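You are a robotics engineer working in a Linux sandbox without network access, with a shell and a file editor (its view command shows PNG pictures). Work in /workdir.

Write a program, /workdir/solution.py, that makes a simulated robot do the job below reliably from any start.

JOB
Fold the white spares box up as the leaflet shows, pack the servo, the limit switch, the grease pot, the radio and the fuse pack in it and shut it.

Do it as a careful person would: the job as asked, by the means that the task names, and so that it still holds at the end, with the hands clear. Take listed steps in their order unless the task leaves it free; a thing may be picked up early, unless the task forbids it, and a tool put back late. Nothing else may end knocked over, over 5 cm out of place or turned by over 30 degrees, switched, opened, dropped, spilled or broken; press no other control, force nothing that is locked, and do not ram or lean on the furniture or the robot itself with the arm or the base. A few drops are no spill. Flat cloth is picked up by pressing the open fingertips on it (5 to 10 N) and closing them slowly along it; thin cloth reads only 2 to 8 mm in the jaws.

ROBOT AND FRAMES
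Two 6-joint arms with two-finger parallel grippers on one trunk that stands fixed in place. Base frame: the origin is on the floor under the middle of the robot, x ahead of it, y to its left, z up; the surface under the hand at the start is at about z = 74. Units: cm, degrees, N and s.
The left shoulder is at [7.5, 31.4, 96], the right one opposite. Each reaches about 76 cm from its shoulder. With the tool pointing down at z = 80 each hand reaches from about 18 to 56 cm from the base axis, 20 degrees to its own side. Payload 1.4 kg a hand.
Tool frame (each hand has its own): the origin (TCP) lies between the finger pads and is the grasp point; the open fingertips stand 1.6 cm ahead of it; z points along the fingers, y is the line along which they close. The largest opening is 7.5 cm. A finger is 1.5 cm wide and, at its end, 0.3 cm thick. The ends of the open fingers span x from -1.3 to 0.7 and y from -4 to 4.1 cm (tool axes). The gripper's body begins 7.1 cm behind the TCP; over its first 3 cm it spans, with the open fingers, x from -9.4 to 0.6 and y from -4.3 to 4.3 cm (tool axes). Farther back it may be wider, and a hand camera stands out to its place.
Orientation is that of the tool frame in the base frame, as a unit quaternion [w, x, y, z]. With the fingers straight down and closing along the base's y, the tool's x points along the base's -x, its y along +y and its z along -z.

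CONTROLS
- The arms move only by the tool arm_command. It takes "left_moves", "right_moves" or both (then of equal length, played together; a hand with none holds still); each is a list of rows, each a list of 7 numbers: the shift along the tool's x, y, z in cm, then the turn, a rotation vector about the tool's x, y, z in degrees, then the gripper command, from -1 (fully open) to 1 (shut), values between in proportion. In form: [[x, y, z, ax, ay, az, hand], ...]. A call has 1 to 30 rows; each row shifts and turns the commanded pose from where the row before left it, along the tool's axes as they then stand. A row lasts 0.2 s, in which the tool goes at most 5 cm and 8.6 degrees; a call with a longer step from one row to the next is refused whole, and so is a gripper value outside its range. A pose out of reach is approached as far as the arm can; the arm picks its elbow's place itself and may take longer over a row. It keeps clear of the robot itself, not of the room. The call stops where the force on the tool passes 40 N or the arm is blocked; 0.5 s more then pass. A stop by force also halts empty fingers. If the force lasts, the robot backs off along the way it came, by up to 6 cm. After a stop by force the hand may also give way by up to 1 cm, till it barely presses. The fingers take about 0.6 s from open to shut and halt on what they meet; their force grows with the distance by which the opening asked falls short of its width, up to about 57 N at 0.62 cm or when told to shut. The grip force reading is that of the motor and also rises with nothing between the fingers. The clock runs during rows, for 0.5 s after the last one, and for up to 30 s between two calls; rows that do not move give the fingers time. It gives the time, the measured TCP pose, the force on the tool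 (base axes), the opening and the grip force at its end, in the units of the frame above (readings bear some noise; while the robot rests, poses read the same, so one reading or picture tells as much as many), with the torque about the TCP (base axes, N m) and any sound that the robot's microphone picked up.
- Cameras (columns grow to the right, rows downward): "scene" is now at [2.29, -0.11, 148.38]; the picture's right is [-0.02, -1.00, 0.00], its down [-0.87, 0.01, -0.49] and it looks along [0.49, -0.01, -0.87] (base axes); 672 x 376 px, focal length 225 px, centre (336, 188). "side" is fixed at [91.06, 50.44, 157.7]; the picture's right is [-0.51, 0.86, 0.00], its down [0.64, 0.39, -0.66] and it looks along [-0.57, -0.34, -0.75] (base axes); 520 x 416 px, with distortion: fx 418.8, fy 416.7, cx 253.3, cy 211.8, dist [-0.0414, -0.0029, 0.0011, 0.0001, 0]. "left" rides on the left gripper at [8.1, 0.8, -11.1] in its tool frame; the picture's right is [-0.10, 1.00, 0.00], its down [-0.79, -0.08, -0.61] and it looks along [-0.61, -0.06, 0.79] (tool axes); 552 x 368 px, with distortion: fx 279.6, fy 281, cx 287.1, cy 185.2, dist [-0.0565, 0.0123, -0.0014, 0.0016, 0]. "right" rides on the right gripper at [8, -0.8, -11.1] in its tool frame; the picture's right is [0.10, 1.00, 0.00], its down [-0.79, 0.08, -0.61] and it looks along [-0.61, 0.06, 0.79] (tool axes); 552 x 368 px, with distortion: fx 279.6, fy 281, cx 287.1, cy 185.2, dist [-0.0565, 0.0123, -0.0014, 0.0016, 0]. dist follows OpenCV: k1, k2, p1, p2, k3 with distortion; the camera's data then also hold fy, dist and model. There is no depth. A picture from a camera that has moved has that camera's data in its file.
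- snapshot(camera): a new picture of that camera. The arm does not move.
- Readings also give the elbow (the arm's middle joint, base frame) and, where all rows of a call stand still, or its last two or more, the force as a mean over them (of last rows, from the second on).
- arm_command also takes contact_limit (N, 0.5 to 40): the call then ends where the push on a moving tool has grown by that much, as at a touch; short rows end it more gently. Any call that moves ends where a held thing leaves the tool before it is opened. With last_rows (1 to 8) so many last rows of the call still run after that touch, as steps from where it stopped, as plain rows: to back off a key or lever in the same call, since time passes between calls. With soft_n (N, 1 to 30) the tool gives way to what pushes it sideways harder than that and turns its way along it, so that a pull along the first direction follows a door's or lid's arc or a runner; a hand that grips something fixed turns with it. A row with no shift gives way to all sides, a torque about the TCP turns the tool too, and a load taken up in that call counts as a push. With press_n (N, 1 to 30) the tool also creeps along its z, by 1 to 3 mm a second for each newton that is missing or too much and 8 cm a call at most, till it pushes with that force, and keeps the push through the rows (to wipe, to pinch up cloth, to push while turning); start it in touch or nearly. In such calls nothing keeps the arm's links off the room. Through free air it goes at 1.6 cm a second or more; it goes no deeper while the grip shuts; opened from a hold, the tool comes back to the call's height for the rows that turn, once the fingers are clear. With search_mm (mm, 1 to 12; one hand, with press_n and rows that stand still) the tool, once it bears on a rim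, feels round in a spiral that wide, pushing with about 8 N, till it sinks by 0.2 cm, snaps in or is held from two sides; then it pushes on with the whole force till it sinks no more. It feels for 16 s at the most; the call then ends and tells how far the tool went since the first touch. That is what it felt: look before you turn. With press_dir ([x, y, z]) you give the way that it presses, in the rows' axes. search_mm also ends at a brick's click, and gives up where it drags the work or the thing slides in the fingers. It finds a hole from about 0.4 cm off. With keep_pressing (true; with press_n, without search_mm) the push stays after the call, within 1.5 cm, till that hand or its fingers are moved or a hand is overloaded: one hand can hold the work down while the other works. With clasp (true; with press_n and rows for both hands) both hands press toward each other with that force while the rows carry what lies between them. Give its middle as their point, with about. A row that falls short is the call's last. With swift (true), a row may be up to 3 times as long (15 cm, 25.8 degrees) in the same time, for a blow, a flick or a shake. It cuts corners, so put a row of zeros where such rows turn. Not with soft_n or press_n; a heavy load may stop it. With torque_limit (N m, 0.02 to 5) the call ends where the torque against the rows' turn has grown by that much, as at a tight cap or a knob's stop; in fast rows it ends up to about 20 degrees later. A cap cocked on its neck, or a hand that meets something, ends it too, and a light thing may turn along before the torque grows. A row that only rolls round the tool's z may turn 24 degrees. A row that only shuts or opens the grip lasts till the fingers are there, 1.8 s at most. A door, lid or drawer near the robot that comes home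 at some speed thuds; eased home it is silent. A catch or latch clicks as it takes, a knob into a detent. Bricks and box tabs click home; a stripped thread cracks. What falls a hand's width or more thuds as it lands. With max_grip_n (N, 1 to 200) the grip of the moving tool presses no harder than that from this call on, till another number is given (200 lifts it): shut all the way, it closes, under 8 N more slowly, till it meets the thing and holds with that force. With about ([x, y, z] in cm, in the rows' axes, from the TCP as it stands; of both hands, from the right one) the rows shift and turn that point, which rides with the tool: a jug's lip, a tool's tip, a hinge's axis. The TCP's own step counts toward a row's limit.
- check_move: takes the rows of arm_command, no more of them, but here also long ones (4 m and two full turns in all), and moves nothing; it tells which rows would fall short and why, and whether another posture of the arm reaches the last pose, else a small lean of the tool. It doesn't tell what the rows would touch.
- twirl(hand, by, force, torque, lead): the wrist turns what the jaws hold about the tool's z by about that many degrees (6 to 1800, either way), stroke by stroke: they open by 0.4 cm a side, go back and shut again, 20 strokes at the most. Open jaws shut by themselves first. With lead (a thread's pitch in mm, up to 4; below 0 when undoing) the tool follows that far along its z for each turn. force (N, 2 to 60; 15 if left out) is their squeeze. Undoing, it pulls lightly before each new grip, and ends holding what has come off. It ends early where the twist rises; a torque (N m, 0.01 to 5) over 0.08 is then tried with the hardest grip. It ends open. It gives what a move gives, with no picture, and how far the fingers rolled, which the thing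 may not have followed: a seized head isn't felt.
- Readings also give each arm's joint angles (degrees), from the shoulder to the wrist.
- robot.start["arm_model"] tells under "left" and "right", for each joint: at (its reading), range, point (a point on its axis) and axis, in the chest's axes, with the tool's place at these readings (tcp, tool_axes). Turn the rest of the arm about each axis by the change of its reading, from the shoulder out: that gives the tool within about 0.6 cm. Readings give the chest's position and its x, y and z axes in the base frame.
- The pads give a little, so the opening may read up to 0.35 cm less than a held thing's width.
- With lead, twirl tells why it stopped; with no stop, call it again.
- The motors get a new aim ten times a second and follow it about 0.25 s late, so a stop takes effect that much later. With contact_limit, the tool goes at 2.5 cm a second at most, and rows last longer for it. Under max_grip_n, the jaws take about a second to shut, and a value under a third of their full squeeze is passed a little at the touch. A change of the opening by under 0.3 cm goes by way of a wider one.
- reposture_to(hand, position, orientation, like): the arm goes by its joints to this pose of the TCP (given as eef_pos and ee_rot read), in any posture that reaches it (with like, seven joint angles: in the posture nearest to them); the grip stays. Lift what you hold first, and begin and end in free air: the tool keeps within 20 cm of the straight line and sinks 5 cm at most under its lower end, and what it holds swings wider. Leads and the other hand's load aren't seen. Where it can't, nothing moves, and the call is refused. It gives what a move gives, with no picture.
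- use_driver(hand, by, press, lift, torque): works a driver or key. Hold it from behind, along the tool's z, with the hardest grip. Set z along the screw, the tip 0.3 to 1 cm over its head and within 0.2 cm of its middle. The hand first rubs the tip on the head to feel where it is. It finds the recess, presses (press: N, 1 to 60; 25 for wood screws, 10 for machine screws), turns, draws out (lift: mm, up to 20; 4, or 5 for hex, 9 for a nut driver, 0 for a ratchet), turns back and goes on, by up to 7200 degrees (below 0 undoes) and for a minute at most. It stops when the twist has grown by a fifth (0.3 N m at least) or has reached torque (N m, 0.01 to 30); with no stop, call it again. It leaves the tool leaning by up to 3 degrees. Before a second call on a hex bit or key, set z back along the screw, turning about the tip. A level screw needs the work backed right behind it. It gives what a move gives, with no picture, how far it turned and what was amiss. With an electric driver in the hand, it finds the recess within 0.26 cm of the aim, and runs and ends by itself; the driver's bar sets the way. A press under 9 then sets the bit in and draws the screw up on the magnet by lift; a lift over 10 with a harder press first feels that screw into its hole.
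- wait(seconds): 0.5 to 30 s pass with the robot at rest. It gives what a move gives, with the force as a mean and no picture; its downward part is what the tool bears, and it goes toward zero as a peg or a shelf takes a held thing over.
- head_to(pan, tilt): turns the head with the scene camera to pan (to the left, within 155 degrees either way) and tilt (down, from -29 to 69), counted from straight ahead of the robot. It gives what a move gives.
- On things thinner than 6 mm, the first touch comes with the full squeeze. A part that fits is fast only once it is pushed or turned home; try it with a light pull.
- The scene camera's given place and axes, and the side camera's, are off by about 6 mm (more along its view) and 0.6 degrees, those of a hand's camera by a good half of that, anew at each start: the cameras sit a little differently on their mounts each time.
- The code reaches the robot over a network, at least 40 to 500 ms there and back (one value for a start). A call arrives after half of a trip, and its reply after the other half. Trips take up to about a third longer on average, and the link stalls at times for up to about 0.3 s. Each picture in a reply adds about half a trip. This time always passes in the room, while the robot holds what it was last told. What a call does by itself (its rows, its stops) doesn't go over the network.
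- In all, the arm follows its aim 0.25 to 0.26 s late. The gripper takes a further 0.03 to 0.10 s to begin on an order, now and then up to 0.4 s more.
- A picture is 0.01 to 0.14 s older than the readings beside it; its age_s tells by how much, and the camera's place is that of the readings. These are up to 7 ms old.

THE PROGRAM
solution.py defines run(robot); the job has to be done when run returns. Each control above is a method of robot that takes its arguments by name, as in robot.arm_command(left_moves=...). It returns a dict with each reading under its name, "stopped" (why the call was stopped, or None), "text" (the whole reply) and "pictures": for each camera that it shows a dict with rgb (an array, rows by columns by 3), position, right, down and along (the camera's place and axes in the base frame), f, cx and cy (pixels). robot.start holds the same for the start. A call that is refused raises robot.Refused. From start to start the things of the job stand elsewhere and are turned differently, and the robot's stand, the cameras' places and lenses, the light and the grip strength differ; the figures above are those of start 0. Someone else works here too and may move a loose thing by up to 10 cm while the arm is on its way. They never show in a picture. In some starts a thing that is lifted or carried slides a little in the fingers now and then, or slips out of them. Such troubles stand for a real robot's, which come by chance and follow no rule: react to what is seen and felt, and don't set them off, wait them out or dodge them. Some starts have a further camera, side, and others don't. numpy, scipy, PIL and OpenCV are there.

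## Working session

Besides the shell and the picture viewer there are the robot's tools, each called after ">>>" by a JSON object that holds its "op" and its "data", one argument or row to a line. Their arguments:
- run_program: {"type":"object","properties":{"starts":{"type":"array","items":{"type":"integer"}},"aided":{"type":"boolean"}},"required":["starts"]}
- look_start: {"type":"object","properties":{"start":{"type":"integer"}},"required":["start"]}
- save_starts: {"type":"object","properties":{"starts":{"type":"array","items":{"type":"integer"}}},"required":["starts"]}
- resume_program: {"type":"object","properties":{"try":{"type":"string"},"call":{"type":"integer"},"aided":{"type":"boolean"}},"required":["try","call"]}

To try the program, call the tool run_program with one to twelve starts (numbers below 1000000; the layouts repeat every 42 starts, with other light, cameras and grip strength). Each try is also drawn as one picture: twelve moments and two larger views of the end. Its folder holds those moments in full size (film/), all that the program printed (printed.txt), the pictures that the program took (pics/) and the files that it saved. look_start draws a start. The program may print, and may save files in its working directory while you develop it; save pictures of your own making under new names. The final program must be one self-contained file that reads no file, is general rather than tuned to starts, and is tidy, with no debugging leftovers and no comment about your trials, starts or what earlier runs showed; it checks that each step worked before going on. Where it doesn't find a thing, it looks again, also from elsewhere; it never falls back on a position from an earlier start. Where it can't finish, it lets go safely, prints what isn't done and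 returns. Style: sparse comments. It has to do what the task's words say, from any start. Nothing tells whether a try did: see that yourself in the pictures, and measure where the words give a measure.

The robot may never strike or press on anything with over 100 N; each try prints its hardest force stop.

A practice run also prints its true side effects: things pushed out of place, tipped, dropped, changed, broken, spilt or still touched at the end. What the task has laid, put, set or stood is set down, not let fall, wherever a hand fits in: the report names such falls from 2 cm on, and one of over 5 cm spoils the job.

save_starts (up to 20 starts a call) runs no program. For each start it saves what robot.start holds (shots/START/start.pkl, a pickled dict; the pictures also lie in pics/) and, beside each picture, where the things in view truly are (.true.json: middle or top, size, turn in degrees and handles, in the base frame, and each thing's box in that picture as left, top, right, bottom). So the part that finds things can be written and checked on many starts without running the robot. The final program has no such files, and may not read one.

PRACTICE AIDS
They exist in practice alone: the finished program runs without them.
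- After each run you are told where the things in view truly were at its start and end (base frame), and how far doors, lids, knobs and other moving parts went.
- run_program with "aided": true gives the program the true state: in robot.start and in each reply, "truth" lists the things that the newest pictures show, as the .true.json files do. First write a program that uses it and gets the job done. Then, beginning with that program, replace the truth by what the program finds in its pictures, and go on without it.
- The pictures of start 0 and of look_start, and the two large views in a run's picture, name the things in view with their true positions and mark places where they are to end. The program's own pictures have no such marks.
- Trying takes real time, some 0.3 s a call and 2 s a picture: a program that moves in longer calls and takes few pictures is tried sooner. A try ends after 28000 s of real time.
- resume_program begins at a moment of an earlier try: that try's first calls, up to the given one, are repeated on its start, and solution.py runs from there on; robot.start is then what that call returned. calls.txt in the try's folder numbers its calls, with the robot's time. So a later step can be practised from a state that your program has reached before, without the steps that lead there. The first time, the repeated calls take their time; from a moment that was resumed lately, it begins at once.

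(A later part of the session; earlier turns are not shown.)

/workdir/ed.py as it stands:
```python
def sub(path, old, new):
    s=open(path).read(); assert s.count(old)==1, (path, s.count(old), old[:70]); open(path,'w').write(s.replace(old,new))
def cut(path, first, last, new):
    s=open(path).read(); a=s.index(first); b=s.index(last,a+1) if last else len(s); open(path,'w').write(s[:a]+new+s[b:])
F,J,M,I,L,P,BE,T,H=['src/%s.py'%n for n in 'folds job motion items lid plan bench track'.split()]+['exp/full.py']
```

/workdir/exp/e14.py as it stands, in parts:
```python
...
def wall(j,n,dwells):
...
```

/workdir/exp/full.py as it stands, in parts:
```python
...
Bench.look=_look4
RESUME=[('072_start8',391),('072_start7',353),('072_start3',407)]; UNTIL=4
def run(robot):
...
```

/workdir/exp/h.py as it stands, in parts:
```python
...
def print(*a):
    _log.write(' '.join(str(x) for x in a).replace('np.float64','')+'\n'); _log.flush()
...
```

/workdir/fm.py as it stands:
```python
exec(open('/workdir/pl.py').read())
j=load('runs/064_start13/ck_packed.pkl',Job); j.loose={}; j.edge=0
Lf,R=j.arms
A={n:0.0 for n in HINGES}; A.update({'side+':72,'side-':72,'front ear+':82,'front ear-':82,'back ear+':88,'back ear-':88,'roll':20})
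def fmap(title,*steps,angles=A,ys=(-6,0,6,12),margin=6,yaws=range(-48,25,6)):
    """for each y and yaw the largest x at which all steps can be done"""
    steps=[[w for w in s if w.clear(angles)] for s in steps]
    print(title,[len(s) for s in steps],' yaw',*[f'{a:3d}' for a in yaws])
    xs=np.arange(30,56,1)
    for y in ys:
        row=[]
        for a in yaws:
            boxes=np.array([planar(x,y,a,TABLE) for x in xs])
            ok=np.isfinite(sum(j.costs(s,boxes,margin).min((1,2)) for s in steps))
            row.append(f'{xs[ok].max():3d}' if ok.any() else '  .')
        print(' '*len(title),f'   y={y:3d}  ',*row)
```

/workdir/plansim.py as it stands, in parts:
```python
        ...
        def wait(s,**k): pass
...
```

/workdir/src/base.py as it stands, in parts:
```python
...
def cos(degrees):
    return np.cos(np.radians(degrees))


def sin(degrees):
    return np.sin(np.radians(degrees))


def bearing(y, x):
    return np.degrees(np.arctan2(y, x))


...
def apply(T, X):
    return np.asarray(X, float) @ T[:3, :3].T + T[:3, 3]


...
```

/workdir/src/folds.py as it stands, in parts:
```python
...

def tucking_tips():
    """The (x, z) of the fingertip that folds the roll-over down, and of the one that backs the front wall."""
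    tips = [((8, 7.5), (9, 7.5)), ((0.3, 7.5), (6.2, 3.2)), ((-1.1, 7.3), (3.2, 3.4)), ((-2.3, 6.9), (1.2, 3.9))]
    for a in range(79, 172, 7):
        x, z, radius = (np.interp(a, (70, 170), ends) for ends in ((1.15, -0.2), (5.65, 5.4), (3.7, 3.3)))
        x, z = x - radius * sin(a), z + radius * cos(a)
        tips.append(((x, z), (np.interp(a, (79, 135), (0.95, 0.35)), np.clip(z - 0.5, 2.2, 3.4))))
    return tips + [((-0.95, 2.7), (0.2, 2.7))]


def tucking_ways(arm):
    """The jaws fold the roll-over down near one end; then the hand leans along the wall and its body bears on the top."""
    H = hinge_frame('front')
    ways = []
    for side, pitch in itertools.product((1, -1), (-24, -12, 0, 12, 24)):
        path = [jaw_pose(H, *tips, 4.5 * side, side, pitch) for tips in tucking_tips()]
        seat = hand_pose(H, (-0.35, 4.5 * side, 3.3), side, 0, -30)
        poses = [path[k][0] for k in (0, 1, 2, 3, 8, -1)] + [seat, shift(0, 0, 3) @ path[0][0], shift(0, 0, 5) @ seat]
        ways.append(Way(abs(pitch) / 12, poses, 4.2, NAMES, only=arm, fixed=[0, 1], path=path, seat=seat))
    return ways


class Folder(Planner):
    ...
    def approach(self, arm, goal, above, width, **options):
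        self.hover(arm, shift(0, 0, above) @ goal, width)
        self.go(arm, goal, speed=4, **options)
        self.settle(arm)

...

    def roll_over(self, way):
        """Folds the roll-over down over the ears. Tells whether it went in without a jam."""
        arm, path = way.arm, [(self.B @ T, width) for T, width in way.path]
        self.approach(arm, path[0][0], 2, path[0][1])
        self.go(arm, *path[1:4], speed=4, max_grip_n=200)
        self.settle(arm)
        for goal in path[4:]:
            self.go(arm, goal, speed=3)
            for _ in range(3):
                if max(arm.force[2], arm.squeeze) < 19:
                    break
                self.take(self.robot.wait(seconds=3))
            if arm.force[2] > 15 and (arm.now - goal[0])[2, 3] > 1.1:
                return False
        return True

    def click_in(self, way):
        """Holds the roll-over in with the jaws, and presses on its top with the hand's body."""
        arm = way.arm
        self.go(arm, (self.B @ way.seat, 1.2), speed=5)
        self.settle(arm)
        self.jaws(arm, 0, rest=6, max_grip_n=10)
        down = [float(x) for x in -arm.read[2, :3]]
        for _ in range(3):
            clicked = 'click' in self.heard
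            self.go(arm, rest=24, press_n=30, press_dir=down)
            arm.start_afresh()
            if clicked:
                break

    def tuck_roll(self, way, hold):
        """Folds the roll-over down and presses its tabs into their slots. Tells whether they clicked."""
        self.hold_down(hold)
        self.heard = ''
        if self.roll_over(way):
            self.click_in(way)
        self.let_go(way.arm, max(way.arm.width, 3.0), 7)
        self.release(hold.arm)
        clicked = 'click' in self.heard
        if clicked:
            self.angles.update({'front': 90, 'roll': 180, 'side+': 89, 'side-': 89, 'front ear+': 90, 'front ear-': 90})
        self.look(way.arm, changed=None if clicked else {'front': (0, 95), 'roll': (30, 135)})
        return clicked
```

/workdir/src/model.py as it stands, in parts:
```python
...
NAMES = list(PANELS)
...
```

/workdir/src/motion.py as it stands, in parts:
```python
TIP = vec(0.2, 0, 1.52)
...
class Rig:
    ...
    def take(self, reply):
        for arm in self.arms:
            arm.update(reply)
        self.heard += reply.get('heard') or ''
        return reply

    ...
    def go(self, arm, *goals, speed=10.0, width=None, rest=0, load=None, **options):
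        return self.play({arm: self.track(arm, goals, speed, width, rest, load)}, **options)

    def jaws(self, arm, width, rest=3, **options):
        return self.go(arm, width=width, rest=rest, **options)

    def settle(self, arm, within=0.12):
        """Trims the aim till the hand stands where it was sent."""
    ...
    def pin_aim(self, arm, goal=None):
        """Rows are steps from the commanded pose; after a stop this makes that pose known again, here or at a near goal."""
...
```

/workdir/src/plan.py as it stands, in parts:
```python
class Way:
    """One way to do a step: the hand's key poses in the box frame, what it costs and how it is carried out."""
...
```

```bash
cd /workdir; awk '$1>=353 && $1<=436' runs/073_start7/trace.txt | sed 's/|l p[^|]*//' | cut -c1-150
```

```text
354 travel<park            0?,0?,24?,82?,81? |r p41.3,-2.7,23.05 e0.1,-0.2,0.0 w7.52 g0 F2,5,3 
355 pin_aim<travel         0?,0?,24?,82?,81? |r p41.3,-2.7,23.05 e0.1,-0.2,0.0 w7.52 g0 F3,5,2 
356 travel<hover           0?,0?,24?,82?,81? 
357 approach<hold_down     0?,0?,24?,82?,81? 
358 settle<approach        0?,0?,24?,82?,81? 
359 press<hold_down        0?,0?,24?,82?,81? 
360 press<hold_down        0?,0?,24?,82?,81? 
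361 press<hold_down        0?,0?,24?,82?,81? 
362 travel<hover           0,0,24,82,81 |r p7.8,-2.2,2.91 e0.1,-0.2,0.1 w5.80 g0 F0,0,2 
363 approach<stand_up      0,0,24,82,81 |r p7.7,-2.2,0.46 e0.1,-0.2,0.1 w5.80 g0 F1,1,3 
364 settle<approach        -0,0,24,82,81 |r p7.7,-2.1,0.29 e0.1,-0.1,-0.1 w5.77 g0 F5,-4,6 
365 stand_up<lift_front    -0,0,25,82,81 |r p8.1,-1.9,0.35 e0.4,0.1,-0.0 w4.19 g8 F-0,-1,8 
366 stand_up<lift_front    7,14,69,82,81 |r p5.7,-1.8,4.12 e0.4,0.2,0.1 w0.24 g22 F7,-3,2 
367 stand_up<lift_front    7,14,69,82,81 |r p5.7,-1.8,4.12 e0.4,0.2,0.1 w0.19 g54 F-1,1,2 
368 lift_front<h           10,14,102,82,81 |r p3.8,-1.8,3.92 e0.6,0.2,0.4 w0.20 g53 F9,-2,3 
369 lift_front<h           10,13,102,82,81 |r p3.8,-1.9,3.95 e0.6,0.1,0.4 w0.20 g54 F7,-2,2 
370 lift_front<h           70,4,50,84,82 |r p-0.5,-1.8,9.33 e1.2,0.2,0.9 w0.18 g54 F12,-2,2 
371 lift_front<h           72,3,49,84,82 |r p-0.6,-1.8,9.28 e1.2,0.2,0.8 w0.18 g54 F10,-1,1 
372 lift_front<h           53,4,68,82,82 |r p1.7,-1.8,7.37 e0.4,0.2,0.1 w0.17 g54 F-8,3,-1 
373 lift_front<h           44,4,64,82,82 |r p1.8,-1.7,7.32 e0.5,0.3,0.1 w2.99 g0 F-0,0,1 
374 lift_front<h           38,3,59,82?,82 |r p-1.2,-3.2,10.73 e-0.2,0.6,0.1 w2.99 g0 F8,-2,0 
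375 lift_off<release       38,3,59,82?,82 |r p-1.1,-3.4,10.88 e-0.0,0.5,0.2 w2.99 g0 F9,-2,1 
378 travel<park            38?,3?,59?,82?,82? |r p40.8,-2.5,22.97 e-0.0,-0.1,-0.0 w7.50 g0 F0,1,-3 
379 travel<hover           38?,3?,59?,82?,82? |r p40.7,-2.5,22.99 e-0.1,-0.1,-0.0 w7.50 g0 F-0,1,-2 
380 approach<hold_down     38?,3?,59?,82?,82? 
381 settle<approach        38?,3?,59?,82?,82? 
382 press<hold_down        38?,3?,59?,82?,82? 
383 press<hold_down        38?,3?,59?,82?,82? 
384 press<hold_down        38?,3?,59?,82?,82? 
385 travel<hover           38?,3,59,82?,82 |r p8.5,-4.5,9.58 e0.0,-0.0,0.1 w1.05 g0 F-0,0,2 
386 approach<roll_over     38,3,59,82?,82 |r p8.5,-4.6,7.75 e0.0,-0.1,0.2 w1.05 g0 F1,-1,2 
387 settle<approach        38,3,59,82?,82 |r p8.5,-4.5,7.40 e-0.0,-0.0,-0.1 w1.05 g0 F3,-2,2 
388 roll_over<tuck_roll    73,7,80,84,85 |r p-0.4,-4.7,5.29 e0.1,-0.2,-0.1 w4.61 g0 F5,-3,3 
389 settle<roll_over       72,7,80,84,84 |r p-0.6,-4.5,5.37 e-0.0,-0.0,-0.0 w4.59 g1 F4,-5,3 
390 roll_over<tuck_roll    78,6,79,86,92 |r p-1.0,-4.5,5.13 e-0.2,0.0,0.3 w4.63 g2 F5,-4,6 
391 roll_over<tuck_roll    85,5,78,86?,102 |r p-1.5,-4.4,4.96 e-0.5,0.1,0.3 w4.34 g2 F5,-3,4 
392 roll_over<tuck_roll    90,5,78,86?,108 |r p-1.7,-4.3,4.91 e-0.7,0.2,0.5 w4.09 g2 F3,-4,6 
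393 roll_over<tuck_roll    93,5,78,86?,114 |r p-1.9,-4.3,4.84 e-0.9,0.2,0.7 w3.89 g6 F5,-3,8 
394 roll_over<tuck_roll    93,7,78,86?,115 |r p-2.0,-4.4,4.86 e-1.0,0.1,0.9 w3.73 g8 F7,-1,15 
395 roll_over<tuck_roll    94,7,80,86?,115 |r p-2.0,-4.4,4.93 e-1.0,0.1,1.2 w3.56 g14 F9,1,22 
396 roll_over<tuck_roll    93,6,83,86?,116 |r p-2.0,-4.4,4.84 e-0.9,0.1,1.1 w3.49 g10 F6,2,20 
397 roll_over<tuck_roll    93,6,85,86?,116 |r p-1.9,-4.4,4.78 e-0.9,0.1,1.0 w3.44 g9 F5,1,21 
398 roll_over<tuck_roll    93,6,86,86?,116 |r p-1.9,-4.4,4.72 e-0.9,0.1,1.0 w3.45 g10 F5,2,18 
399 roll_over<tuck_roll    93,6,87,86?,116 |r p-1.9,-4.4,4.71 e-0.9,0.1,1.2 w3.39 g18 F9,1,21 
400 roll_over<tuck_roll    93,5,90,86?,116 |r p-1.8,-4.4,4.66 e-0.8,0.1,1.2 w3.29 g12 F5,1,24 
401 roll_over<tuck_roll    92,5,92,86?,116 |r p-1.8,-4.4,4.60 e-0.8,0.1,1.1 w3.28 g12 F4,2,22 
402 roll_over<tuck_roll    92,5,93,86?,116 |r p-1.8,-4.4,4.56 e-0.8,0.1,1.1 w3.23 g11 F3,3,21 
403 roll_over<tuck_roll    92,5,95,86?,116 |r p-1.6,-4.6,4.36 e-0.6,-0.1,1.2 w3.15 g16 F4,3,28 
404 roll_over<tuck_roll    92,5,97,86?,115 |r p-1.6,-4.5,4.33 e-0.7,-0.0,1.2 w3.13 g15 F4,2,27 
405 roll_over<tuck_roll    91,5,99,86?,114 |r p-1.7,-4.5,4.29 e-0.7,0.0,1.2 w3.13 g14 F5,2,26 
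406 roll_over<tuck_roll    91,5,101,86?,113 |r p-1.6,-4.5,4.22 e-0.7,0.0,1.1 w3.09 g13 F4,3,22 
407 roll_over<tuck_roll    91,3,105,86?,112 |r p-1.5,-4.6,4.06 e-0.6,-0.1,1.3 w2.91 g19 F4,3,27 
408 roll_over<tuck_roll    90,18,122,86?,90 |r p-1.2,-4.3,3.09 e-0.3,0.2,0.3 w2.22 g36 F4,-3,8 
409 roll_over<tuck_roll    90,17,127,86?,90 |r p-1.2,-4.3,2.98 e-0.3,0.2,0.2 w2.13 g26 F-1,-0,4 
410 roll_over<tuck_roll    90,13,125,86?,90 |r p-1.3,-4.2,2.86 e-0.4,0.3,0.1 w2.63 g6 F3,-2,2 
411 roll_over<tuck_roll    90,18,125,86?,90 |r p-1.2,-4.2,2.82 e-0.4,0.3,0.3 w2.42 g3 F3,-3,-1 STOP 
412 roll_over<tuck_roll    90,16,124,86?,90 |r p-1.3,-4.2,2.88 e-0.5,0.3,0.3 w2.61 g1 F0,0,-1 STOP 
413 roll_over<tuck_roll    90,16,126,86?,90 |r p-1.2,-4.3,2.82 e-0.4,0.2,0.3 w2.39 g5 F-3,5,3 
414 roll_over<tuck_roll    90,26,125,86?,90 |r p-1.1,-4.2,2.73 e-0.4,0.3,0.4 w2.10 g2 F-0,-1,2 STOP 
415 roll_over<tuck_roll    90,25,125,86?,90 |r p-1.1,-4.3,2.64 e-0.4,0.2,0.3 w2.07 g3 F4,-1,6 
416 roll_over<tuck_roll    90,28,126,86?,90 |r p-0.8,-4.4,2.49 e-0.3,0.1,0.2 w1.87 g18 F-1,1,5 
417 roll_over<tuck_roll    90,39,124,86?,90 |r p-0.6,-4.4,2.43 e-0.3,0.1,0.2 w1.53 g11 F4,-2,6 
418 roll_over<tuck_roll    90,48,123,86?,90 |r p-0.5,-4.4,2.35 e-0.2,0.1,0.2 w1.21 g13 F5,-3,4 
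419 roll_over<tuck_roll    90,50,122,86?,90 |r p-0.2,-4.4,2.46 e0.2,0.1,-0.2 w1.21 g10 F-5,3,-2 
420 click_in<tuck_roll     90,49,122,90,90 |r p-0.4,-4.2,3.07 e-0.1,0.3,-0.2 w1.16 g10 F2,-4,2 
421 settle<click_in        90,46,122,90,90 |r p-0.3,-4.5,3.17 e0.1,-0.0,-0.1 w1.27 g7 F-5,7,-0 
422 settle<click_in        90,46,122,90,90 |r p-0.3,-4.5,3.18 e0.0,-0.0,-0.1 w1.28 g7 F1,-1,-1 
423 settle<click_in        90,46,122,90,90 |r p-0.3,-4.5,3.39 e0.0,-0.0,0.1 w1.28 g7 F3,-2,-2 
424 click_in<tuck_roll     90,46,122,90,90 
425 click_in<tuck_roll     90,70,108,90,90 |r p0.0,-4.9,2.31 e0.4,-0.4,-1.0 w1.05 g6 F-2,3,31 
426 click_in<tuck_roll     90,70,108,90,90 |r p-0.0,-4.9,2.30 e-0.0,-0.0,-0.0 w1.05 g5 F1,-1,32 
427 click_in<tuck_roll     90,70,108,90,90 |r p-0.0,-4.9,2.30 e0.0,0.0,-0.0 w1.01 g9 F-0,0,31 
428 let_go<tuck_roll       90,61,99,90,90 |r p-0.2,-4.6,3.27 e-0.2,0.3,1.0 w2.94 g0 F-1,0,2 
429 let_go<tuck_roll       57,38,71,84,84 |r p-0.3,-4.9,6.64 e-0.3,-0.0,-2.7 w2.96 g0 F-1,3,-3 
430 lift_off<release       56,38,71,83,82 |r p-0.2,-5.0,6.77 e-0.2,-0.1,-2.5 w2.96 g0 F-2,5,-3 
433 pin_aim<travel         56,38,71,83,82 |r p-0.2,-5.0,6.80 e-0.2,-0.1,-2.5 w2.96 g0 F-2,4,-3 
434 pin_aim<travel         56,38,71,82,82 |r p-0.2,-5.0,6.77 e0.0,0.0,-0.0 w2.96 g0 F-1,1,-1 
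435 travel<park            56?,38?,71?,82?,82? |r p40.5,-2.5,22.98 e-0.3,-0.1,-0.0 w7.50 g0 F3,5,2 
```

```bash
cd /workdir; awk '$1>=448 && $1<=484 || $1>=498 && $1<=532 || $1>=546 && $1<=594' runs/073_start7/trace.txt | sed 's/|l p[^|]*//' | cut -c1-150
```

```text
448 settle<roll_over       73,35,67,90,87 |r p-0.5,-4.6,5.31 e0.1,-0.1,-0.1 w4.67 g0 F4,-5,2 
449 settle<roll_over       73,35,67,90,87 |r p-0.5,-4.6,5.27 e0.0,-0.1,-0.1 w4.67 g0 F6,-5,3 
450 settle<roll_over       74,35,67,90,87 |r p-0.6,-4.5,5.32 e-0.0,-0.0,-0.1 w4.67 g0 F5,-6,1 
451 roll_over<tuck_roll    74,34,66,89,86 |r p-0.7,-4.6,4.84 e0.1,-0.1,-0.0 w4.65 g0 F5,-3,3 
452 roll_over<tuck_roll    78,34,65,94,89 |r p-1.0,-4.4,4.61 e-0.1,0.1,-0.0 w4.40 g1 F4,-2,-1 
453 roll_over<tuck_roll    82,32,66,94?,94 |r p-1.2,-4.4,4.60 e-0.2,0.1,0.2 w4.12 g1 F4,-4,1 
454 roll_over<tuck_roll    87,31,69,94?,100 |r p-1.4,-4.4,4.48 e-0.4,0.1,0.3 w3.86 g2 F4,-4,4 
455 roll_over<tuck_roll    91,27,74,94?,104 |r p-1.6,-4.3,4.37 e-0.5,0.2,0.4 w3.64 g5 F5,-4,3 
456 roll_over<tuck_roll    92,26,76,94?,105 |r p-1.6,-4.3,4.37 e-0.6,0.2,0.6 w3.48 g8 F6,-2,8 
457 roll_over<tuck_roll    91,22,83,94?,104 |r p-1.6,-4.4,4.32 e-0.6,0.1,0.8 w3.38 g13 F7,-1,15 
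458 roll_over<tuck_roll    90,32,92,94?,91 |r p-1.2,-4.4,3.80 e-0.2,0.1,0.7 w2.85 g0 F2,-1,5 
459 roll_over<tuck_roll    88,38,99,94?,89 |r p-1.0,-4.4,3.37 e-0.1,0.1,0.6 w2.57 g2 F2,-1,1 STOP 
460 roll_over<tuck_roll    88,42,100,94?,89 |r p-1.0,-4.5,2.97 e-0.1,-0.0,0.2 w2.61 g2 F-1,5,4 
461 roll_over<tuck_roll    89,45,104,94?,89 |r p-0.9,-4.6,2.66 e-0.1,-0.1,0.1 w2.33 g6 F1,-0,4 
462 roll_over<tuck_roll    89,48,107,94?,90 |r p-0.8,-4.5,2.56 e-0.1,-0.0,0.2 w2.08 g2 F-4,4,0 STOP 
463 roll_over<tuck_roll    89,48,107,94?,90 |r p-0.8,-4.5,2.52 e-0.1,-0.0,0.1 w2.07 g1 F-1,1,3 
464 roll_over<tuck_roll    89,51,107,94?,90 |r p-0.6,-4.5,2.47 e-0.1,-0.0,0.2 w2.05 g1 F-5,2,-0 STOP 
465 roll_over<tuck_roll    89,52,110,94?,90 |r p-0.6,-4.6,2.43 e-0.1,-0.1,0.1 w1.79 g5 F-2,1,2 STOP 
466 roll_over<tuck_roll    89,52,109,94?,90 |r p-0.7,-4.5,2.49 e-0.2,-0.0,0.2 w1.75 g3 F-1,2,0 
467 roll_over<tuck_roll    89,54,110,94?,90 |r p-0.5,-4.4,2.36 e-0.1,0.1,0.1 w1.72 g0 F-5,2,-1 STOP 
468 roll_over<tuck_roll    90,55,113,94?,90 |r p-0.7,-4.5,2.32 e-0.3,0.0,0.1 w1.47 g2 F5,-3,1 
469 roll_over<tuck_roll    90,59,120,94?,90 |r p-0.6,-4.3,2.28 e-0.4,0.2,0.1 w0.95 g6 F-5,5,2 STOP 
470 roll_over<tuck_roll    90,57,120,94?,90 |r p-0.5,-4.5,2.26 e-0.3,-0.0,0.1 w0.99 g6 F5,-4,2 
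471 roll_over<tuck_roll    90,56,120,94?,90 |r p-0.2,-4.6,2.55 e0.2,-0.1,-0.2 w1.06 g4 F0,-1,-2 
472 click_in<tuck_roll     90,54,114,90,90 |r p-0.6,-4.0,2.97 e-0.3,0.5,-0.3 w1.44 g4 F4,-8,3 
473 settle<click_in        90,57,120,90,90 |r p-0.2,-4.8,3.37 e0.1,-0.3,0.1 w0.98 g4 F5,-4,-1 
474 settle<click_in        90,55,116,90,90 |r p-0.4,-4.6,3.48 e-0.0,-0.1,0.2 w1.21 g3 F4,-6,2 
475 settle<click_in        90,55,116,90,90 |r p-0.4,-4.6,3.51 e-0.0,-0.1,0.2 w1.22 g3 F5,-7,2 
476 click_in<tuck_roll     90,58,121,90,90 |r p-0.3,-4.6,3.47 e0.0,-0.1,0.2 w0.85 g28 F1,-2,1 
477 click_in<tuck_roll     90,61,119,90,90 |r p-0.1,-5.1,2.60 e0.3,-0.6,-0.7 w0.85 g28 F-3,3,31 
478 click_in<tuck_roll     90,61,118,90,90 |r p-0.1,-5.1,2.59 e0.0,0.0,-0.0 w0.85 g29 F-3,3,30 
479 click_in<tuck_roll     90,61,118,90,90 |r p-0.1,-5.1,2.58 e0.0,0.0,-0.0 w0.85 g29 F-1,2,30 
480 let_go<tuck_roll       89,55,100,89,89 |r p-0.3,-4.8,3.55 e-0.3,0.3,1.0 w3.05 g0 F-5,7,2 
481 let_go<tuck_roll       56,37,71,82,82 |r p-0.3,-4.9,6.74 e-0.2,0.2,-2.8 w3.05 g0 F-0,1,-3 
482 lift_off<release       55,37,71,82,82 |r p-0.3,-5.0,6.85 e-0.2,0.1,-2.7 w3.05 g0 F-0,1,-3 
498 settle<approach        54,37,71,82?,82 |r p8.5,-4.6,7.53 e-0.0,-0.1,0.0 w1.05 g0 F1,-2,-0 
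499 roll_over<tuck_roll    71,34,67,88,87 |r p-0.3,-4.7,5.32 e0.3,-0.2,-0.1 w4.67 g0 F5,-5,3 
500 settle<roll_over       73,34,67,90,89 |r p-0.4,-4.7,5.26 e0.1,-0.2,-0.1 w4.67 g0 F6,-5,2 
501 settle<roll_over       73,34,67,90,89 |r p-0.5,-4.5,5.36 e0.0,-0.0,-0.0 w4.67 g1 F5,-5,2 
502 roll_over<tuck_roll    74,34,67,89,88 |r p-0.7,-4.6,4.80 e0.2,-0.1,-0.1 w4.67 g0 F5,-4,3 
503 roll_over<tuck_roll    78,33,66,89?,90 |r p-1.0,-4.5,4.73 e-0.1,-0.0,0.1 w4.38 g1 F5,-5,1 
504 roll_over<tuck_roll    83,30,69,89?,96 |r p-1.2,-4.5,4.65 e-0.2,0.0,0.2 w4.11 g1 F5,-4,2 
505 roll_over<tuck_roll    86,28,70,89?,99 |r p-1.3,-4.4,4.52 e-0.3,0.1,0.3 w3.88 g2 F5,-4,4 
506 roll_over<tuck_roll    91,27,73,89?,105 |r p-1.6,-4.4,4.39 e-0.5,0.1,0.4 w3.67 g5 F5,-3,4 
507 roll_over<tuck_roll    92,26,76,89?,105 |r p-1.6,-4.4,4.41 e-0.6,0.1,0.7 w3.50 g8 F6,-3,9 
508 roll_over<tuck_roll    91,21,84,89?,104 |r p-1.5,-4.4,4.35 e-0.5,0.1,0.9 w3.32 g13 F6,-1,13 
509 roll_over<tuck_roll    89,34,94,89?,90 |r p-1.2,-4.5,3.62 e-0.2,0.0,0.5 w2.79 g4 F2,-1,7 
510 roll_over<tuck_roll    89,36,102,89?,89 |r p-1.0,-4.5,3.30 e-0.1,0.0,0.5 w2.42 g8 F6,-4,8 
511 roll_over<tuck_roll    89,42,103,89?,89 |r p-0.9,-4.4,3.00 e-0.2,0.1,0.5 w2.44 g5 F-0,1,-0 STOP 
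512 roll_over<tuck_roll    89,44,104,89?,89 |r p-0.8,-4.4,2.79 e-0.1,0.1,0.3 w2.38 g2 F-2,4,4 
513 roll_over<tuck_roll    89,47,106,89?,90 |r p-0.7,-4.4,2.70 e-0.1,0.1,0.3 w2.08 g1 F-4,4,1 STOP 
514 roll_over<tuck_roll    89,50,110,89?,90 |r p-0.6,-4.5,2.54 e0.0,0.0,0.2 w1.81 g5 F-1,3,2 
515 roll_over<tuck_roll    89,51,107,89?,90 |r p-0.6,-4.5,2.41 e-0.1,0.0,0.1 w2.05 g0 F-4,3,-1 STOP 
516 roll_over<tuck_roll    89,52,110,89?,90 |r p-0.4,-4.5,2.36 e0.1,0.0,0.1 w1.83 g2 F-0,-0,0 STOP 
517 roll_over<tuck_roll    89,52,110,89?,90 |r p-0.7,-4.4,2.45 e-0.2,0.1,0.2 w1.72 g2 F5,-4,1 
518 roll_over<tuck_roll    90,55,117,89?,90 |r p-0.7,-4.4,2.37 e-0.3,0.1,0.1 w1.26 g2 F5,-3,2 
519 roll_over<tuck_roll    90,58,120,89?,90 |r p-0.4,-4.4,2.31 e-0.2,0.1,0.1 w0.94 g5 F-4,3,5 
520 roll_over<tuck_roll    90,54,114,89?,90 |r p-0.2,-4.6,2.53 e0.2,-0.1,-0.2 w1.50 g2 F-4,2,-1 
521 click_in<tuck_roll     90,56,118,90,90 |r p-0.6,-3.9,2.91 e-0.2,0.6,-0.4 w1.18 g2 F5,-6,1 
522 settle<click_in        90,56,118,90,90 |r p-0.3,-4.6,3.13 e0.0,-0.1,-0.2 w1.17 g2 F-5,7,-2 
523 settle<click_in        90,56,117,90,90 |r p-0.3,-4.6,3.19 e0.0,-0.1,-0.1 w1.18 g2 F2,-0,-3 
524 click_in<tuck_roll     90,59,121,90,90 |r p-0.3,-4.6,3.38 e0.1,-0.1,0.1 w0.84 g29 F-1,1,-2 
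525 click_in<tuck_roll     90,61,119,90,90 |r p0.0,-5.0,2.30 e0.4,-0.5,-1.0 w0.84 g30 F2,-2,32 
526 click_in<tuck_roll     90,61,119,90,90 |r p0.0,-5.0,2.30 e0.0,0.0,0.0 w0.84 g30 F2,-1,31 
527 click_in<tuck_roll     90,61,118,90,90 |r p0.0,-5.0,2.30 e-0.0,0.0,0.0 w0.84 g30 F2,-0,31 
528 let_go<tuck_roll       89,56,101,90,90 |r p-0.2,-4.7,3.21 e-0.2,0.3,0.9 w3.09 g0 F-3,4,2 
529 let_go<tuck_roll       54,37,71,83,83 |r p-0.1,-5.0,7.11 e-0.1,0.0,-2.2 w2.97 g0 F2,-1,-2 
530 lift_off<release       54,37,71,83,83 |r p-0.1,-5.0,7.13 e-0.1,0.0,-2.2 w2.97 g0 F1,-1,-3 
546 roll_over<tuck_roll    70,34,67,88,86 |r p-0.2,-4.7,5.20 e0.4,-0.2,-0.2 w4.57 g1 F4,-5,1 
547 settle<roll_over       73,34,67,90,88 |r p-0.5,-4.6,5.32 e0.1,-0.1,-0.1 w4.60 g1 F5,-6,3 
548 settle<roll_over       74,34,67,91,89 |r p-0.5,-4.6,5.37 e0.0,-0.1,-0.0 w4.60 g0 F5,-5,2 
549 roll_over<tuck_roll    75,34,66,91,88 |r p-0.7,-4.6,4.80 e0.1,-0.1,-0.1 w4.60 g0 F7,-5,2 
550 roll_over<tuck_roll    79,33,66,91?,91 |r p-1.0,-4.5,4.69 e-0.1,0.0,0.1 w4.34 g2 F5,-3,0 
551 roll_over<tuck_roll    83,31,67,91?,95 |r p-1.2,-4.5,4.53 e-0.2,0.0,0.1 w4.06 g0 F5,-5,3 
552 roll_over<tuck_roll    87,29,69,91?,98 |r p-1.4,-4.4,4.49 e-0.4,0.1,0.3 w3.91 g2 F5,-5,3 
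553 roll_over<tuck_roll    91,29,71,91?,102 |r p-1.6,-4.3,4.38 e-0.6,0.2,0.4 w3.69 g5 F5,-4,4 
554 roll_over<tuck_roll    92,25,79,91?,101 |r p-1.6,-4.4,4.34 e-0.5,0.1,0.6 w3.41 g7 F6,-1,10 
555 roll_over<tuck_roll    91,24,82,91?,100 |r p-1.5,-4.4,4.28 e-0.5,0.1,0.8 w3.32 g11 F7,-2,14 
556 roll_over<tuck_roll    89,35,95,91?,90 |r p-1.2,-4.4,3.46 e-0.2,0.1,0.3 w2.86 g2 F-1,3,6 
557 roll_over<tuck_roll    88,38,95,91?,89 |r p-1.1,-4.4,3.43 e-0.2,0.1,0.6 w2.84 g1 F2,-2,1 STOP 
558 roll_over<tuck_roll    88,40,100,91?,89 |r p-1.0,-4.5,3.09 e-0.1,0.0,0.3 w2.61 g3 F-2,4,6 
559 roll_over<tuck_roll    89,43,102,91?,89 |r p-0.9,-4.5,2.92 e-0.1,0.0,0.4 w2.39 g5 F2,-1,1 STOP 
560 roll_over<tuck_roll    89,44,103,91?,89 |r p-0.8,-4.5,2.78 e-0.0,0.0,0.2 w2.34 g2 F-1,2,4 
561 roll_over<tuck_roll    89,48,106,91?,90 |r p-0.8,-4.5,2.57 e-0.1,-0.0,0.2 w2.13 g4 F4,-3,4 
562 roll_over<tuck_roll    89,51,107,91?,90 |r p-0.6,-4.4,2.44 e-0.1,0.1,0.2 w2.02 g2 F-4,4,1 STOP 
563 roll_over<tuck_roll    89,52,111,91?,90 |r p-0.6,-4.5,2.46 e-0.1,-0.0,0.2 w1.62 g4 F2,-1,2 
564 roll_over<tuck_roll    90,54,114,91?,90 |r p-0.8,-4.4,2.44 e-0.4,0.1,0.2 w1.42 g2 F4,-3,2 
565 roll_over<tuck_roll    90,56,120,91?,90 |r p-0.6,-4.5,2.41 e-0.4,-0.0,0.2 w1.02 g3 F5,-4,3 
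566 roll_over<tuck_roll    90,57,120,91?,90 |r p-0.2,-4.7,2.58 e0.2,-0.2,-0.1 w0.99 g5 F1,-2,-1 
567 click_in<tuck_roll     90,56,120,90,90 |r p-0.5,-4.3,3.15 e-0.1,0.2,-0.2 w1.00 g4 F1,-2,1 
568 settle<click_in        90,57,120,90,90 |r p-0.3,-4.7,3.29 e0.0,-0.2,-0.0 w1.01 g5 F-2,3,-1 
569 settle<click_in        90,54,112,90,90 |r p-0.3,-4.8,3.40 e0.0,-0.3,0.1 w1.49 g2 F-4,6,-0 
570 settle<click_in        90,54,119,90,90 |r p-0.4,-4.6,3.48 e-0.1,-0.1,0.2 w1.05 g5 F0,-0,3 
571 click_in<tuck_roll     90,57,120,90,90 |r p-0.3,-4.7,3.52 e0.0,-0.2,0.2 w0.90 g12 F-3,3,0 
572 click_in<tuck_roll     90,80,101,90,90 |r p-0.1,-5.3,2.56 e0.2,-0.8,-0.7 w0.92 g13 F1,-1,31 click, click
573 click_in<tuck_roll     90,80,101,90,90 |r p-0.1,-5.2,2.55 e0.0,0.0,-0.0 w0.92 g13 F1,-0,31 
574 let_go<tuck_roll       90,78,101,90,90 |r p-0.4,-4.9,3.43 e-0.3,0.3,0.9 w3.04 g0 F-5,7,2 
575 let_go<tuck_roll       90,78,101,90,90 |r p-0.3,-4.9,6.63 e-0.2,0.3,-2.9 w3.04 g0 F-3,5,-3 
576 lift_off<release       90,78,101,90,90 |r p-0.2,-5.0,6.75 e-0.1,0.3,-2.8 w3.04 g0 F-5,6,-2 
579 pin_aim<travel         90,78,101 
580 travel<park            90,78,101 |r p-4.8,-9.2,6.79 e0.3,0.1,-2.8 w3.04 g0 F5,4,-3 
581 pin_aim<travel         90,78,101 |r p-4.7,-9.2,6.76 e0.0,-0.0,-0.0 w3.04 g0 F1,0,-0 
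582 travel<hover           90,78,101 |r p-0.2,-9.0,7.02 e-0.2,-0.1,-0.1 w0.00 g32 F5,4,-2 
583 approach<hold_down     90,78,101 |r p-0.2,-9.0,5.88 e-0.2,-0.1,0.3 w0.00 g31 F-0,-1,2 
584 settle<approach        90,78,101 |r p0.0,-8.8,5.58 e0.0,0.1,-0.0 w0.00 g31 F-5,-4,1 
585 press<hold_down        90,78,101 |r p-0.0,-8.8,5.15 e-0.0,0.1,0.1 w0.00 g31 F-0,-1,5 
586 press<hold_down        90,78,101 |r p-0.0,-8.9,4.87 e-0.0,-0.0,0.0 w0.00 g32 F2,2,21 
587 press<hold_down        90,78,101 |r p-0.0,-8.8,4.92 e-0.0,0.1,-0.1 w0.00 g32 F5,2,18 
588 press<seat_top         90,80,100 |r p-0.2,-9.0,4.58 e-0.2,-0.2,-0.3 w0.00 g32 F4,2,29 
589 seat_top<h             90,82,98 |r p-0.2,-9.0,4.56 e-0.2,-0.2,-0.3 w0.00 g31 F3,3,28 
590 press<seat_top         90,82,98 |r p-0.0,-8.8,4.89 e-0.0,0.0,-0.2 w0.00 g31 F0,-1,19 
591 seat_top<h             90,82,98 |r p-0.0,-8.8,4.88 e-0.0,0.0,-0.2 w0.00 g31 F0,-1,19 
592 lift_off<release       90,81,98 |r p0.4,-8.5,12.03 e0.4,0.3,-0.5 w0.00 g30 F1,1,-3 
```

```bash
cd /workdir; python3 - <<'E'
from ed import *
cut(F,"def tucking_tips():","def tucking_ways(arm):",'''def tucking_tips():
    """The (x, z) of the fingertip that folds the roll-over down, and of the one that backs the front wall.

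    The wall is set upright first, so that the ears stay behind it; then the arc tightens, which keeps it there.
    """
    tips = [((8, 7.2), (9, 7.2)), ((0.4, 7.3), (6.2, 3.2)), ((-0.9, 7.7), (2.8, 3.8)), ((-3.1, 7.8), (0.3, 3.9))]
    for a in range(72, 173, 10):
        x, z, radius = (np.interp(a, (62, 90, 120, 170), values)
                        for values in ((0, 0, -0.15, -0.45), (5.7, 5.7, 5.6, 5.45), (3.7, 3.3, 3.0, 2.75)))
        x, z = x - radius * sin(a) + 0.15 * cos(a), z + radius * cos(a) + 0.15 * sin(a)
        tips.append(((x, z), (0.3, np.clip(z - 0.3, 2.7, 3.9))))
    return tips


''')
cut(F,"    def roll_over(self, way):","    def tuck_roll(self, way, hold):",'''    def roll_over(self, way):
        """Folds the roll-over down over the ears. Tells whether it went in without a jam."""
        arm, path = way.arm, [(self.B @ T, width) for T, width in way.path]
        across = self.B[:3, 1]
        self.approach(arm, path[0][0], 2, path[0][1])
        self.go(arm, *path[1:4], speed=4, max_grip_n=200)
        self.settle(arm)
        for goal in path[4:]:
            self.go(arm, goal, speed=3)
            for _ in range(3):
                if max(arm.force[2], arm.squeeze) < 19:
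                    break
                self.take(self.robot.wait(seconds=3))
            if arm.force[2] > 24:
                return False
            arm.trim = arm.trim + 0.9 * across * (across @ (apply(arm.goal, TIP) - apply(arm.now, TIP)))
        return True

    def click_in(self, way):
        """Holds the roll-over in with the jaws, and presses on its top with the hand's body."""
        arm = way.arm
        for width in (0.8, 0.7, 0.88):
            self.go(arm, self.B @ way.seat, speed=5, width=1.3)
            self.settle(arm, 0.2)
            self.jaws(arm, width, rest=5)
            for _ in range(2):
                self.go(arm, rest=24, press_n=30, press_dir=(-arm.read[2, :3]).tolist())
            self.jaws(arm, 1.3)
            self.pin_aim(arm)
            if 'click' in self.heard:
                return

''')
sub(F,"poses = [path[k][0] for k in (0, 1, 2, 3, 8, -1)]","poses = [path[k][0] for k in (0, 1, 2, 3, 7, -1)]")
sub(H,"RESUME=[('072_start8',391),('072_start7',353),('072_start3',407)]","RESUME=[('073_start7',377),('072_start7',353)]")
E
cat > t3.py <<'E'
exec(open('/workdir/fm.py').read())
for a,b in tucking_tips(): print(np.array(a),np.array(b),'open %.2f lean %.0f'%(np.hypot(a[0]-b[0],a[1]-b[1]),bearing(a[1]-b[1],b[0]-a[0])))
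w=tucking_ways(R)
fmap('tuck',w)
fmap('t3',[Way(0,[x.poses[3]],4.2,NAMES,only=R) for x in w],ys=(-6,0,12))
E
OMP_NUM_THREADS=1 python3 t3.py; sed -n '/def play/,/return None/p' src/motion.py | head -3
```

```text
[8.  7.2] [9.  7.2] open 1.00 lean 0
[0.4 7.3] [6.2 3.2] open 7.10 lean 35
[-0.9  7.7] [2.8 3.8] open 5.38 lean 47
[-3.1  7.8] [0.3 3.9] open 5.17 lean 49
[-3.34  6.94] [0.3 3.9] open 4.74 lean 40
[-3.36  6.32] [0.3 3.9] open 4.39 lean 34
[-3.29  5.73] [0.3 3.9] open 4.03 lean 27
[-3.2   5.15] [0.3 3.9] open 3.72 lean 20
[-3.02  4.61] [0.3 3.9] open 3.40 lean 12
[-2.78  4.14] [0.3  3.84] open 3.09 lean 6
[-2.51  3.71] [0.3  3.41] open 2.82 lean 6
[-2.18  3.35] [0.3  3.05] open 2.50 lean 7
[-1.81  3.07] [0.3  2.77] open 2.13 lean 8
[-1.41  2.87] [0.3 2.7] open 1.71 lean 6
[-0.98  2.75] [0.3 2.7] open 1.28 lean 2
tuck [10]  yaw -48 -42 -36 -30 -24 -18 -12  -6   0   6  12  18  24
        y= -6    55  52  49  47  45  43  41  39  37  35  34  33  31
        y=  0    55  55  51  46  44  42  39  37  35  33  31  30   .
        y=  6    53  55  55  50  42  40  37  35  33  30   .   .   .
        y= 12    48  48  50  52  47  37  34  32   .   .   .   .   .
t3 [10]  yaw -48 -42 -36 -30 -24 -18 -12  -6   0   6  12  18  24
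      y= -6    55  55  55  55  55  55  55  55  55  55  55  55  55
      y=  0    55  55  55  55  55  55  55  55  55  55  55  55  55
      y= 12    55  55  55  55  55  55  55  55  55  55  55  55  55
    def play(self, tracks, carrying=False, **options):
        """Runs lists of (true pose, opening, load), one entry a row. Returns why it ended early, or None."""
        n = max(len(t) for t in tracks.values())
```

```bash
cd /workdir; sed -i "s/^RESUME=.*; UNTIL/RESUME=[('072_start7',353)]; UNTIL/" exp/full.py; ./b2 exp/full.py
```

```text
(no output)
```

>>> {"op": "resume_program", "data": {
  "try": "072_start7",
  "call": 353,
  "aided": true
}}

```text
start 7: the program ran to its end; ended at 992 s after 150 calls; force stops 0; side effects: none; picture: runs/074_start7/film.png
truly, at the start (base frame, cm): white spares box middle [46.0, 3.2, 74.1], turned 23.0 degrees; servo middle [42.2, -24.1, 75.0], turned 16.0 degrees; white spares box inside top [45.9, 3.4, 74.3], turned 23.0 degrees; limit switch middle [49.8, -24.2, 74.9], turned -43.0 degrees; grease pot middle [63.5, -23.5, 75.2], turned -46.0 degrees; radio middle [39.2, 47.9, 75.0], turned 8.0 degrees; fuse pack middle [61.1, 45.5, 75.1], turned -174.0 degrees; white spares box left side middle [35.7, -1.1, 74.1], turned to 0.0 degrees (shut 90.0, open 0.0); white spares box left front ear middle [40.3, -11.9, 74.1], turned to -0.0 degrees (shut 90.0, open 0.0); white spares box left back ear middle [31.3, 9.6, 74.1], turned to 0.0 degrees (shut 90.0, open 0.0); white spares box front wall middle [50.5, -7.5, 74.1], turned to -0.0 degrees (shut 90.0, open 0.0); white spares box wall top middle [51.6, -10.1, 74.1], turned to -0.0 degrees (shut 90.0, open 0.0); white spares box inner wall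 middle [52.6, -12.6, 74.1], turned to 0.0 degrees (shut 90.0, open 0.0); white spares box back wall middle [41.5, 13.9, 74.1], turned to -0.0 degrees (shut 90.0, open 0.0); white spares box lid flap middle [33.1, 34.0, 74.1], turned to 0.0 degrees (shut 90.0, open 0.0); white spares box right side middle [56.3, 7.5, 74.1], turned to 0.0 degrees (shut 90.0, open 0.0)
truly, at the end (base frame, cm): white spares box middle [39.4, -0.3, 74.2], turned -19.0 degrees; servo middle [42.2, -24.1, 75.0], turned 16.0 degrees; white spares box inside top [39.4, -0.2, 74.3], turned -19.0 degrees; limit switch middle [49.8, -24.2, 74.9], turned -43.0 degrees; grease pot middle [63.5, -23.5, 75.2], turned -46.0 degrees; radio middle [39.2, 47.9, 75.0], turned 8.0 degrees; fuse pack middle [61.1, 45.5, 75.1], turned -174.0 degrees; white spares box wall top middle [36.5, -8.7, 79.1], turned to 87.7 degrees (shut 90.0, open 0.0); white spares box inner wall middle [36.7, -8.4, 76.7], turned to 91.5 degrees (shut 90.0, open 0.0); white spares box front wall middle [36.4, -9.1, 76.6], turned to 89.4 degrees (shut 90.0, open 0.0); white spares box right front ear middle [42.0, -10.6, 76.6], turned to 89.6 degrees (shut 90.0, open 0.0); white spares box left front ear middle [31.1, -6.9, 76.6], turned to 89.6 degrees (shut 90.0, open 0.0); white spares box right side middle [47.6, -3.1, 76.6], turned to 89.2 degrees (shut 90.0, open 0.0); white spares box left side middle [31.1, 2.4, 76.6], turned to 89.2 degrees (shut 90.0, open 0.0); white spares box right back ear middle [47.8, 6.2, 76.6], turned to 88.1 degrees (shut 90.0, open 0.0); white spares box left back ear middle [36.6, 10.1, 76.6], turned to 85.2 degrees (shut 90.0, open 0.0)
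truly, parts that move: white spares box left side turns from 90 (shut) to 0 (open) degrees: 0 at the start, 0 to 89.2 on the way, 89.2 at the end; white spares box left front ear turns from 90 (shut) to 0 (open) degrees: -0 at the start, -0 to 102.7 on the way, 89.6 at the end; white spares box left back ear turns from 90 (shut) to 0 (open) degrees: 0 at the start, 0 to 85.3 on the way, 85.2 at the end; white spares box front wall turns from 90 (shut) to 0 (open) degrees: -0 at the start, -0.2 to 91.4 on the way, 89.4 at the end; white spares box wall top turns from 90 (shut) to 0 (open) degrees: -0 at the start, -0 to 89.5 on the way, 87.7 at the end; white spares box inner wall turns from 90 (shut) to 0 (open) degrees: 0 at the start, 0 to 133.5 on the way, 91.5 at the end; white spares box back wall turns from 90 (shut) to 0 (open) degrees: -0 at the start, -2.1 to 4.7 on the way, -0.1 at the end; white spares box lid flap turns from 90 (shut) to 0 (open) degrees: 0 at the start, 0 to 0.4 on the way, 0.4 at the end
```

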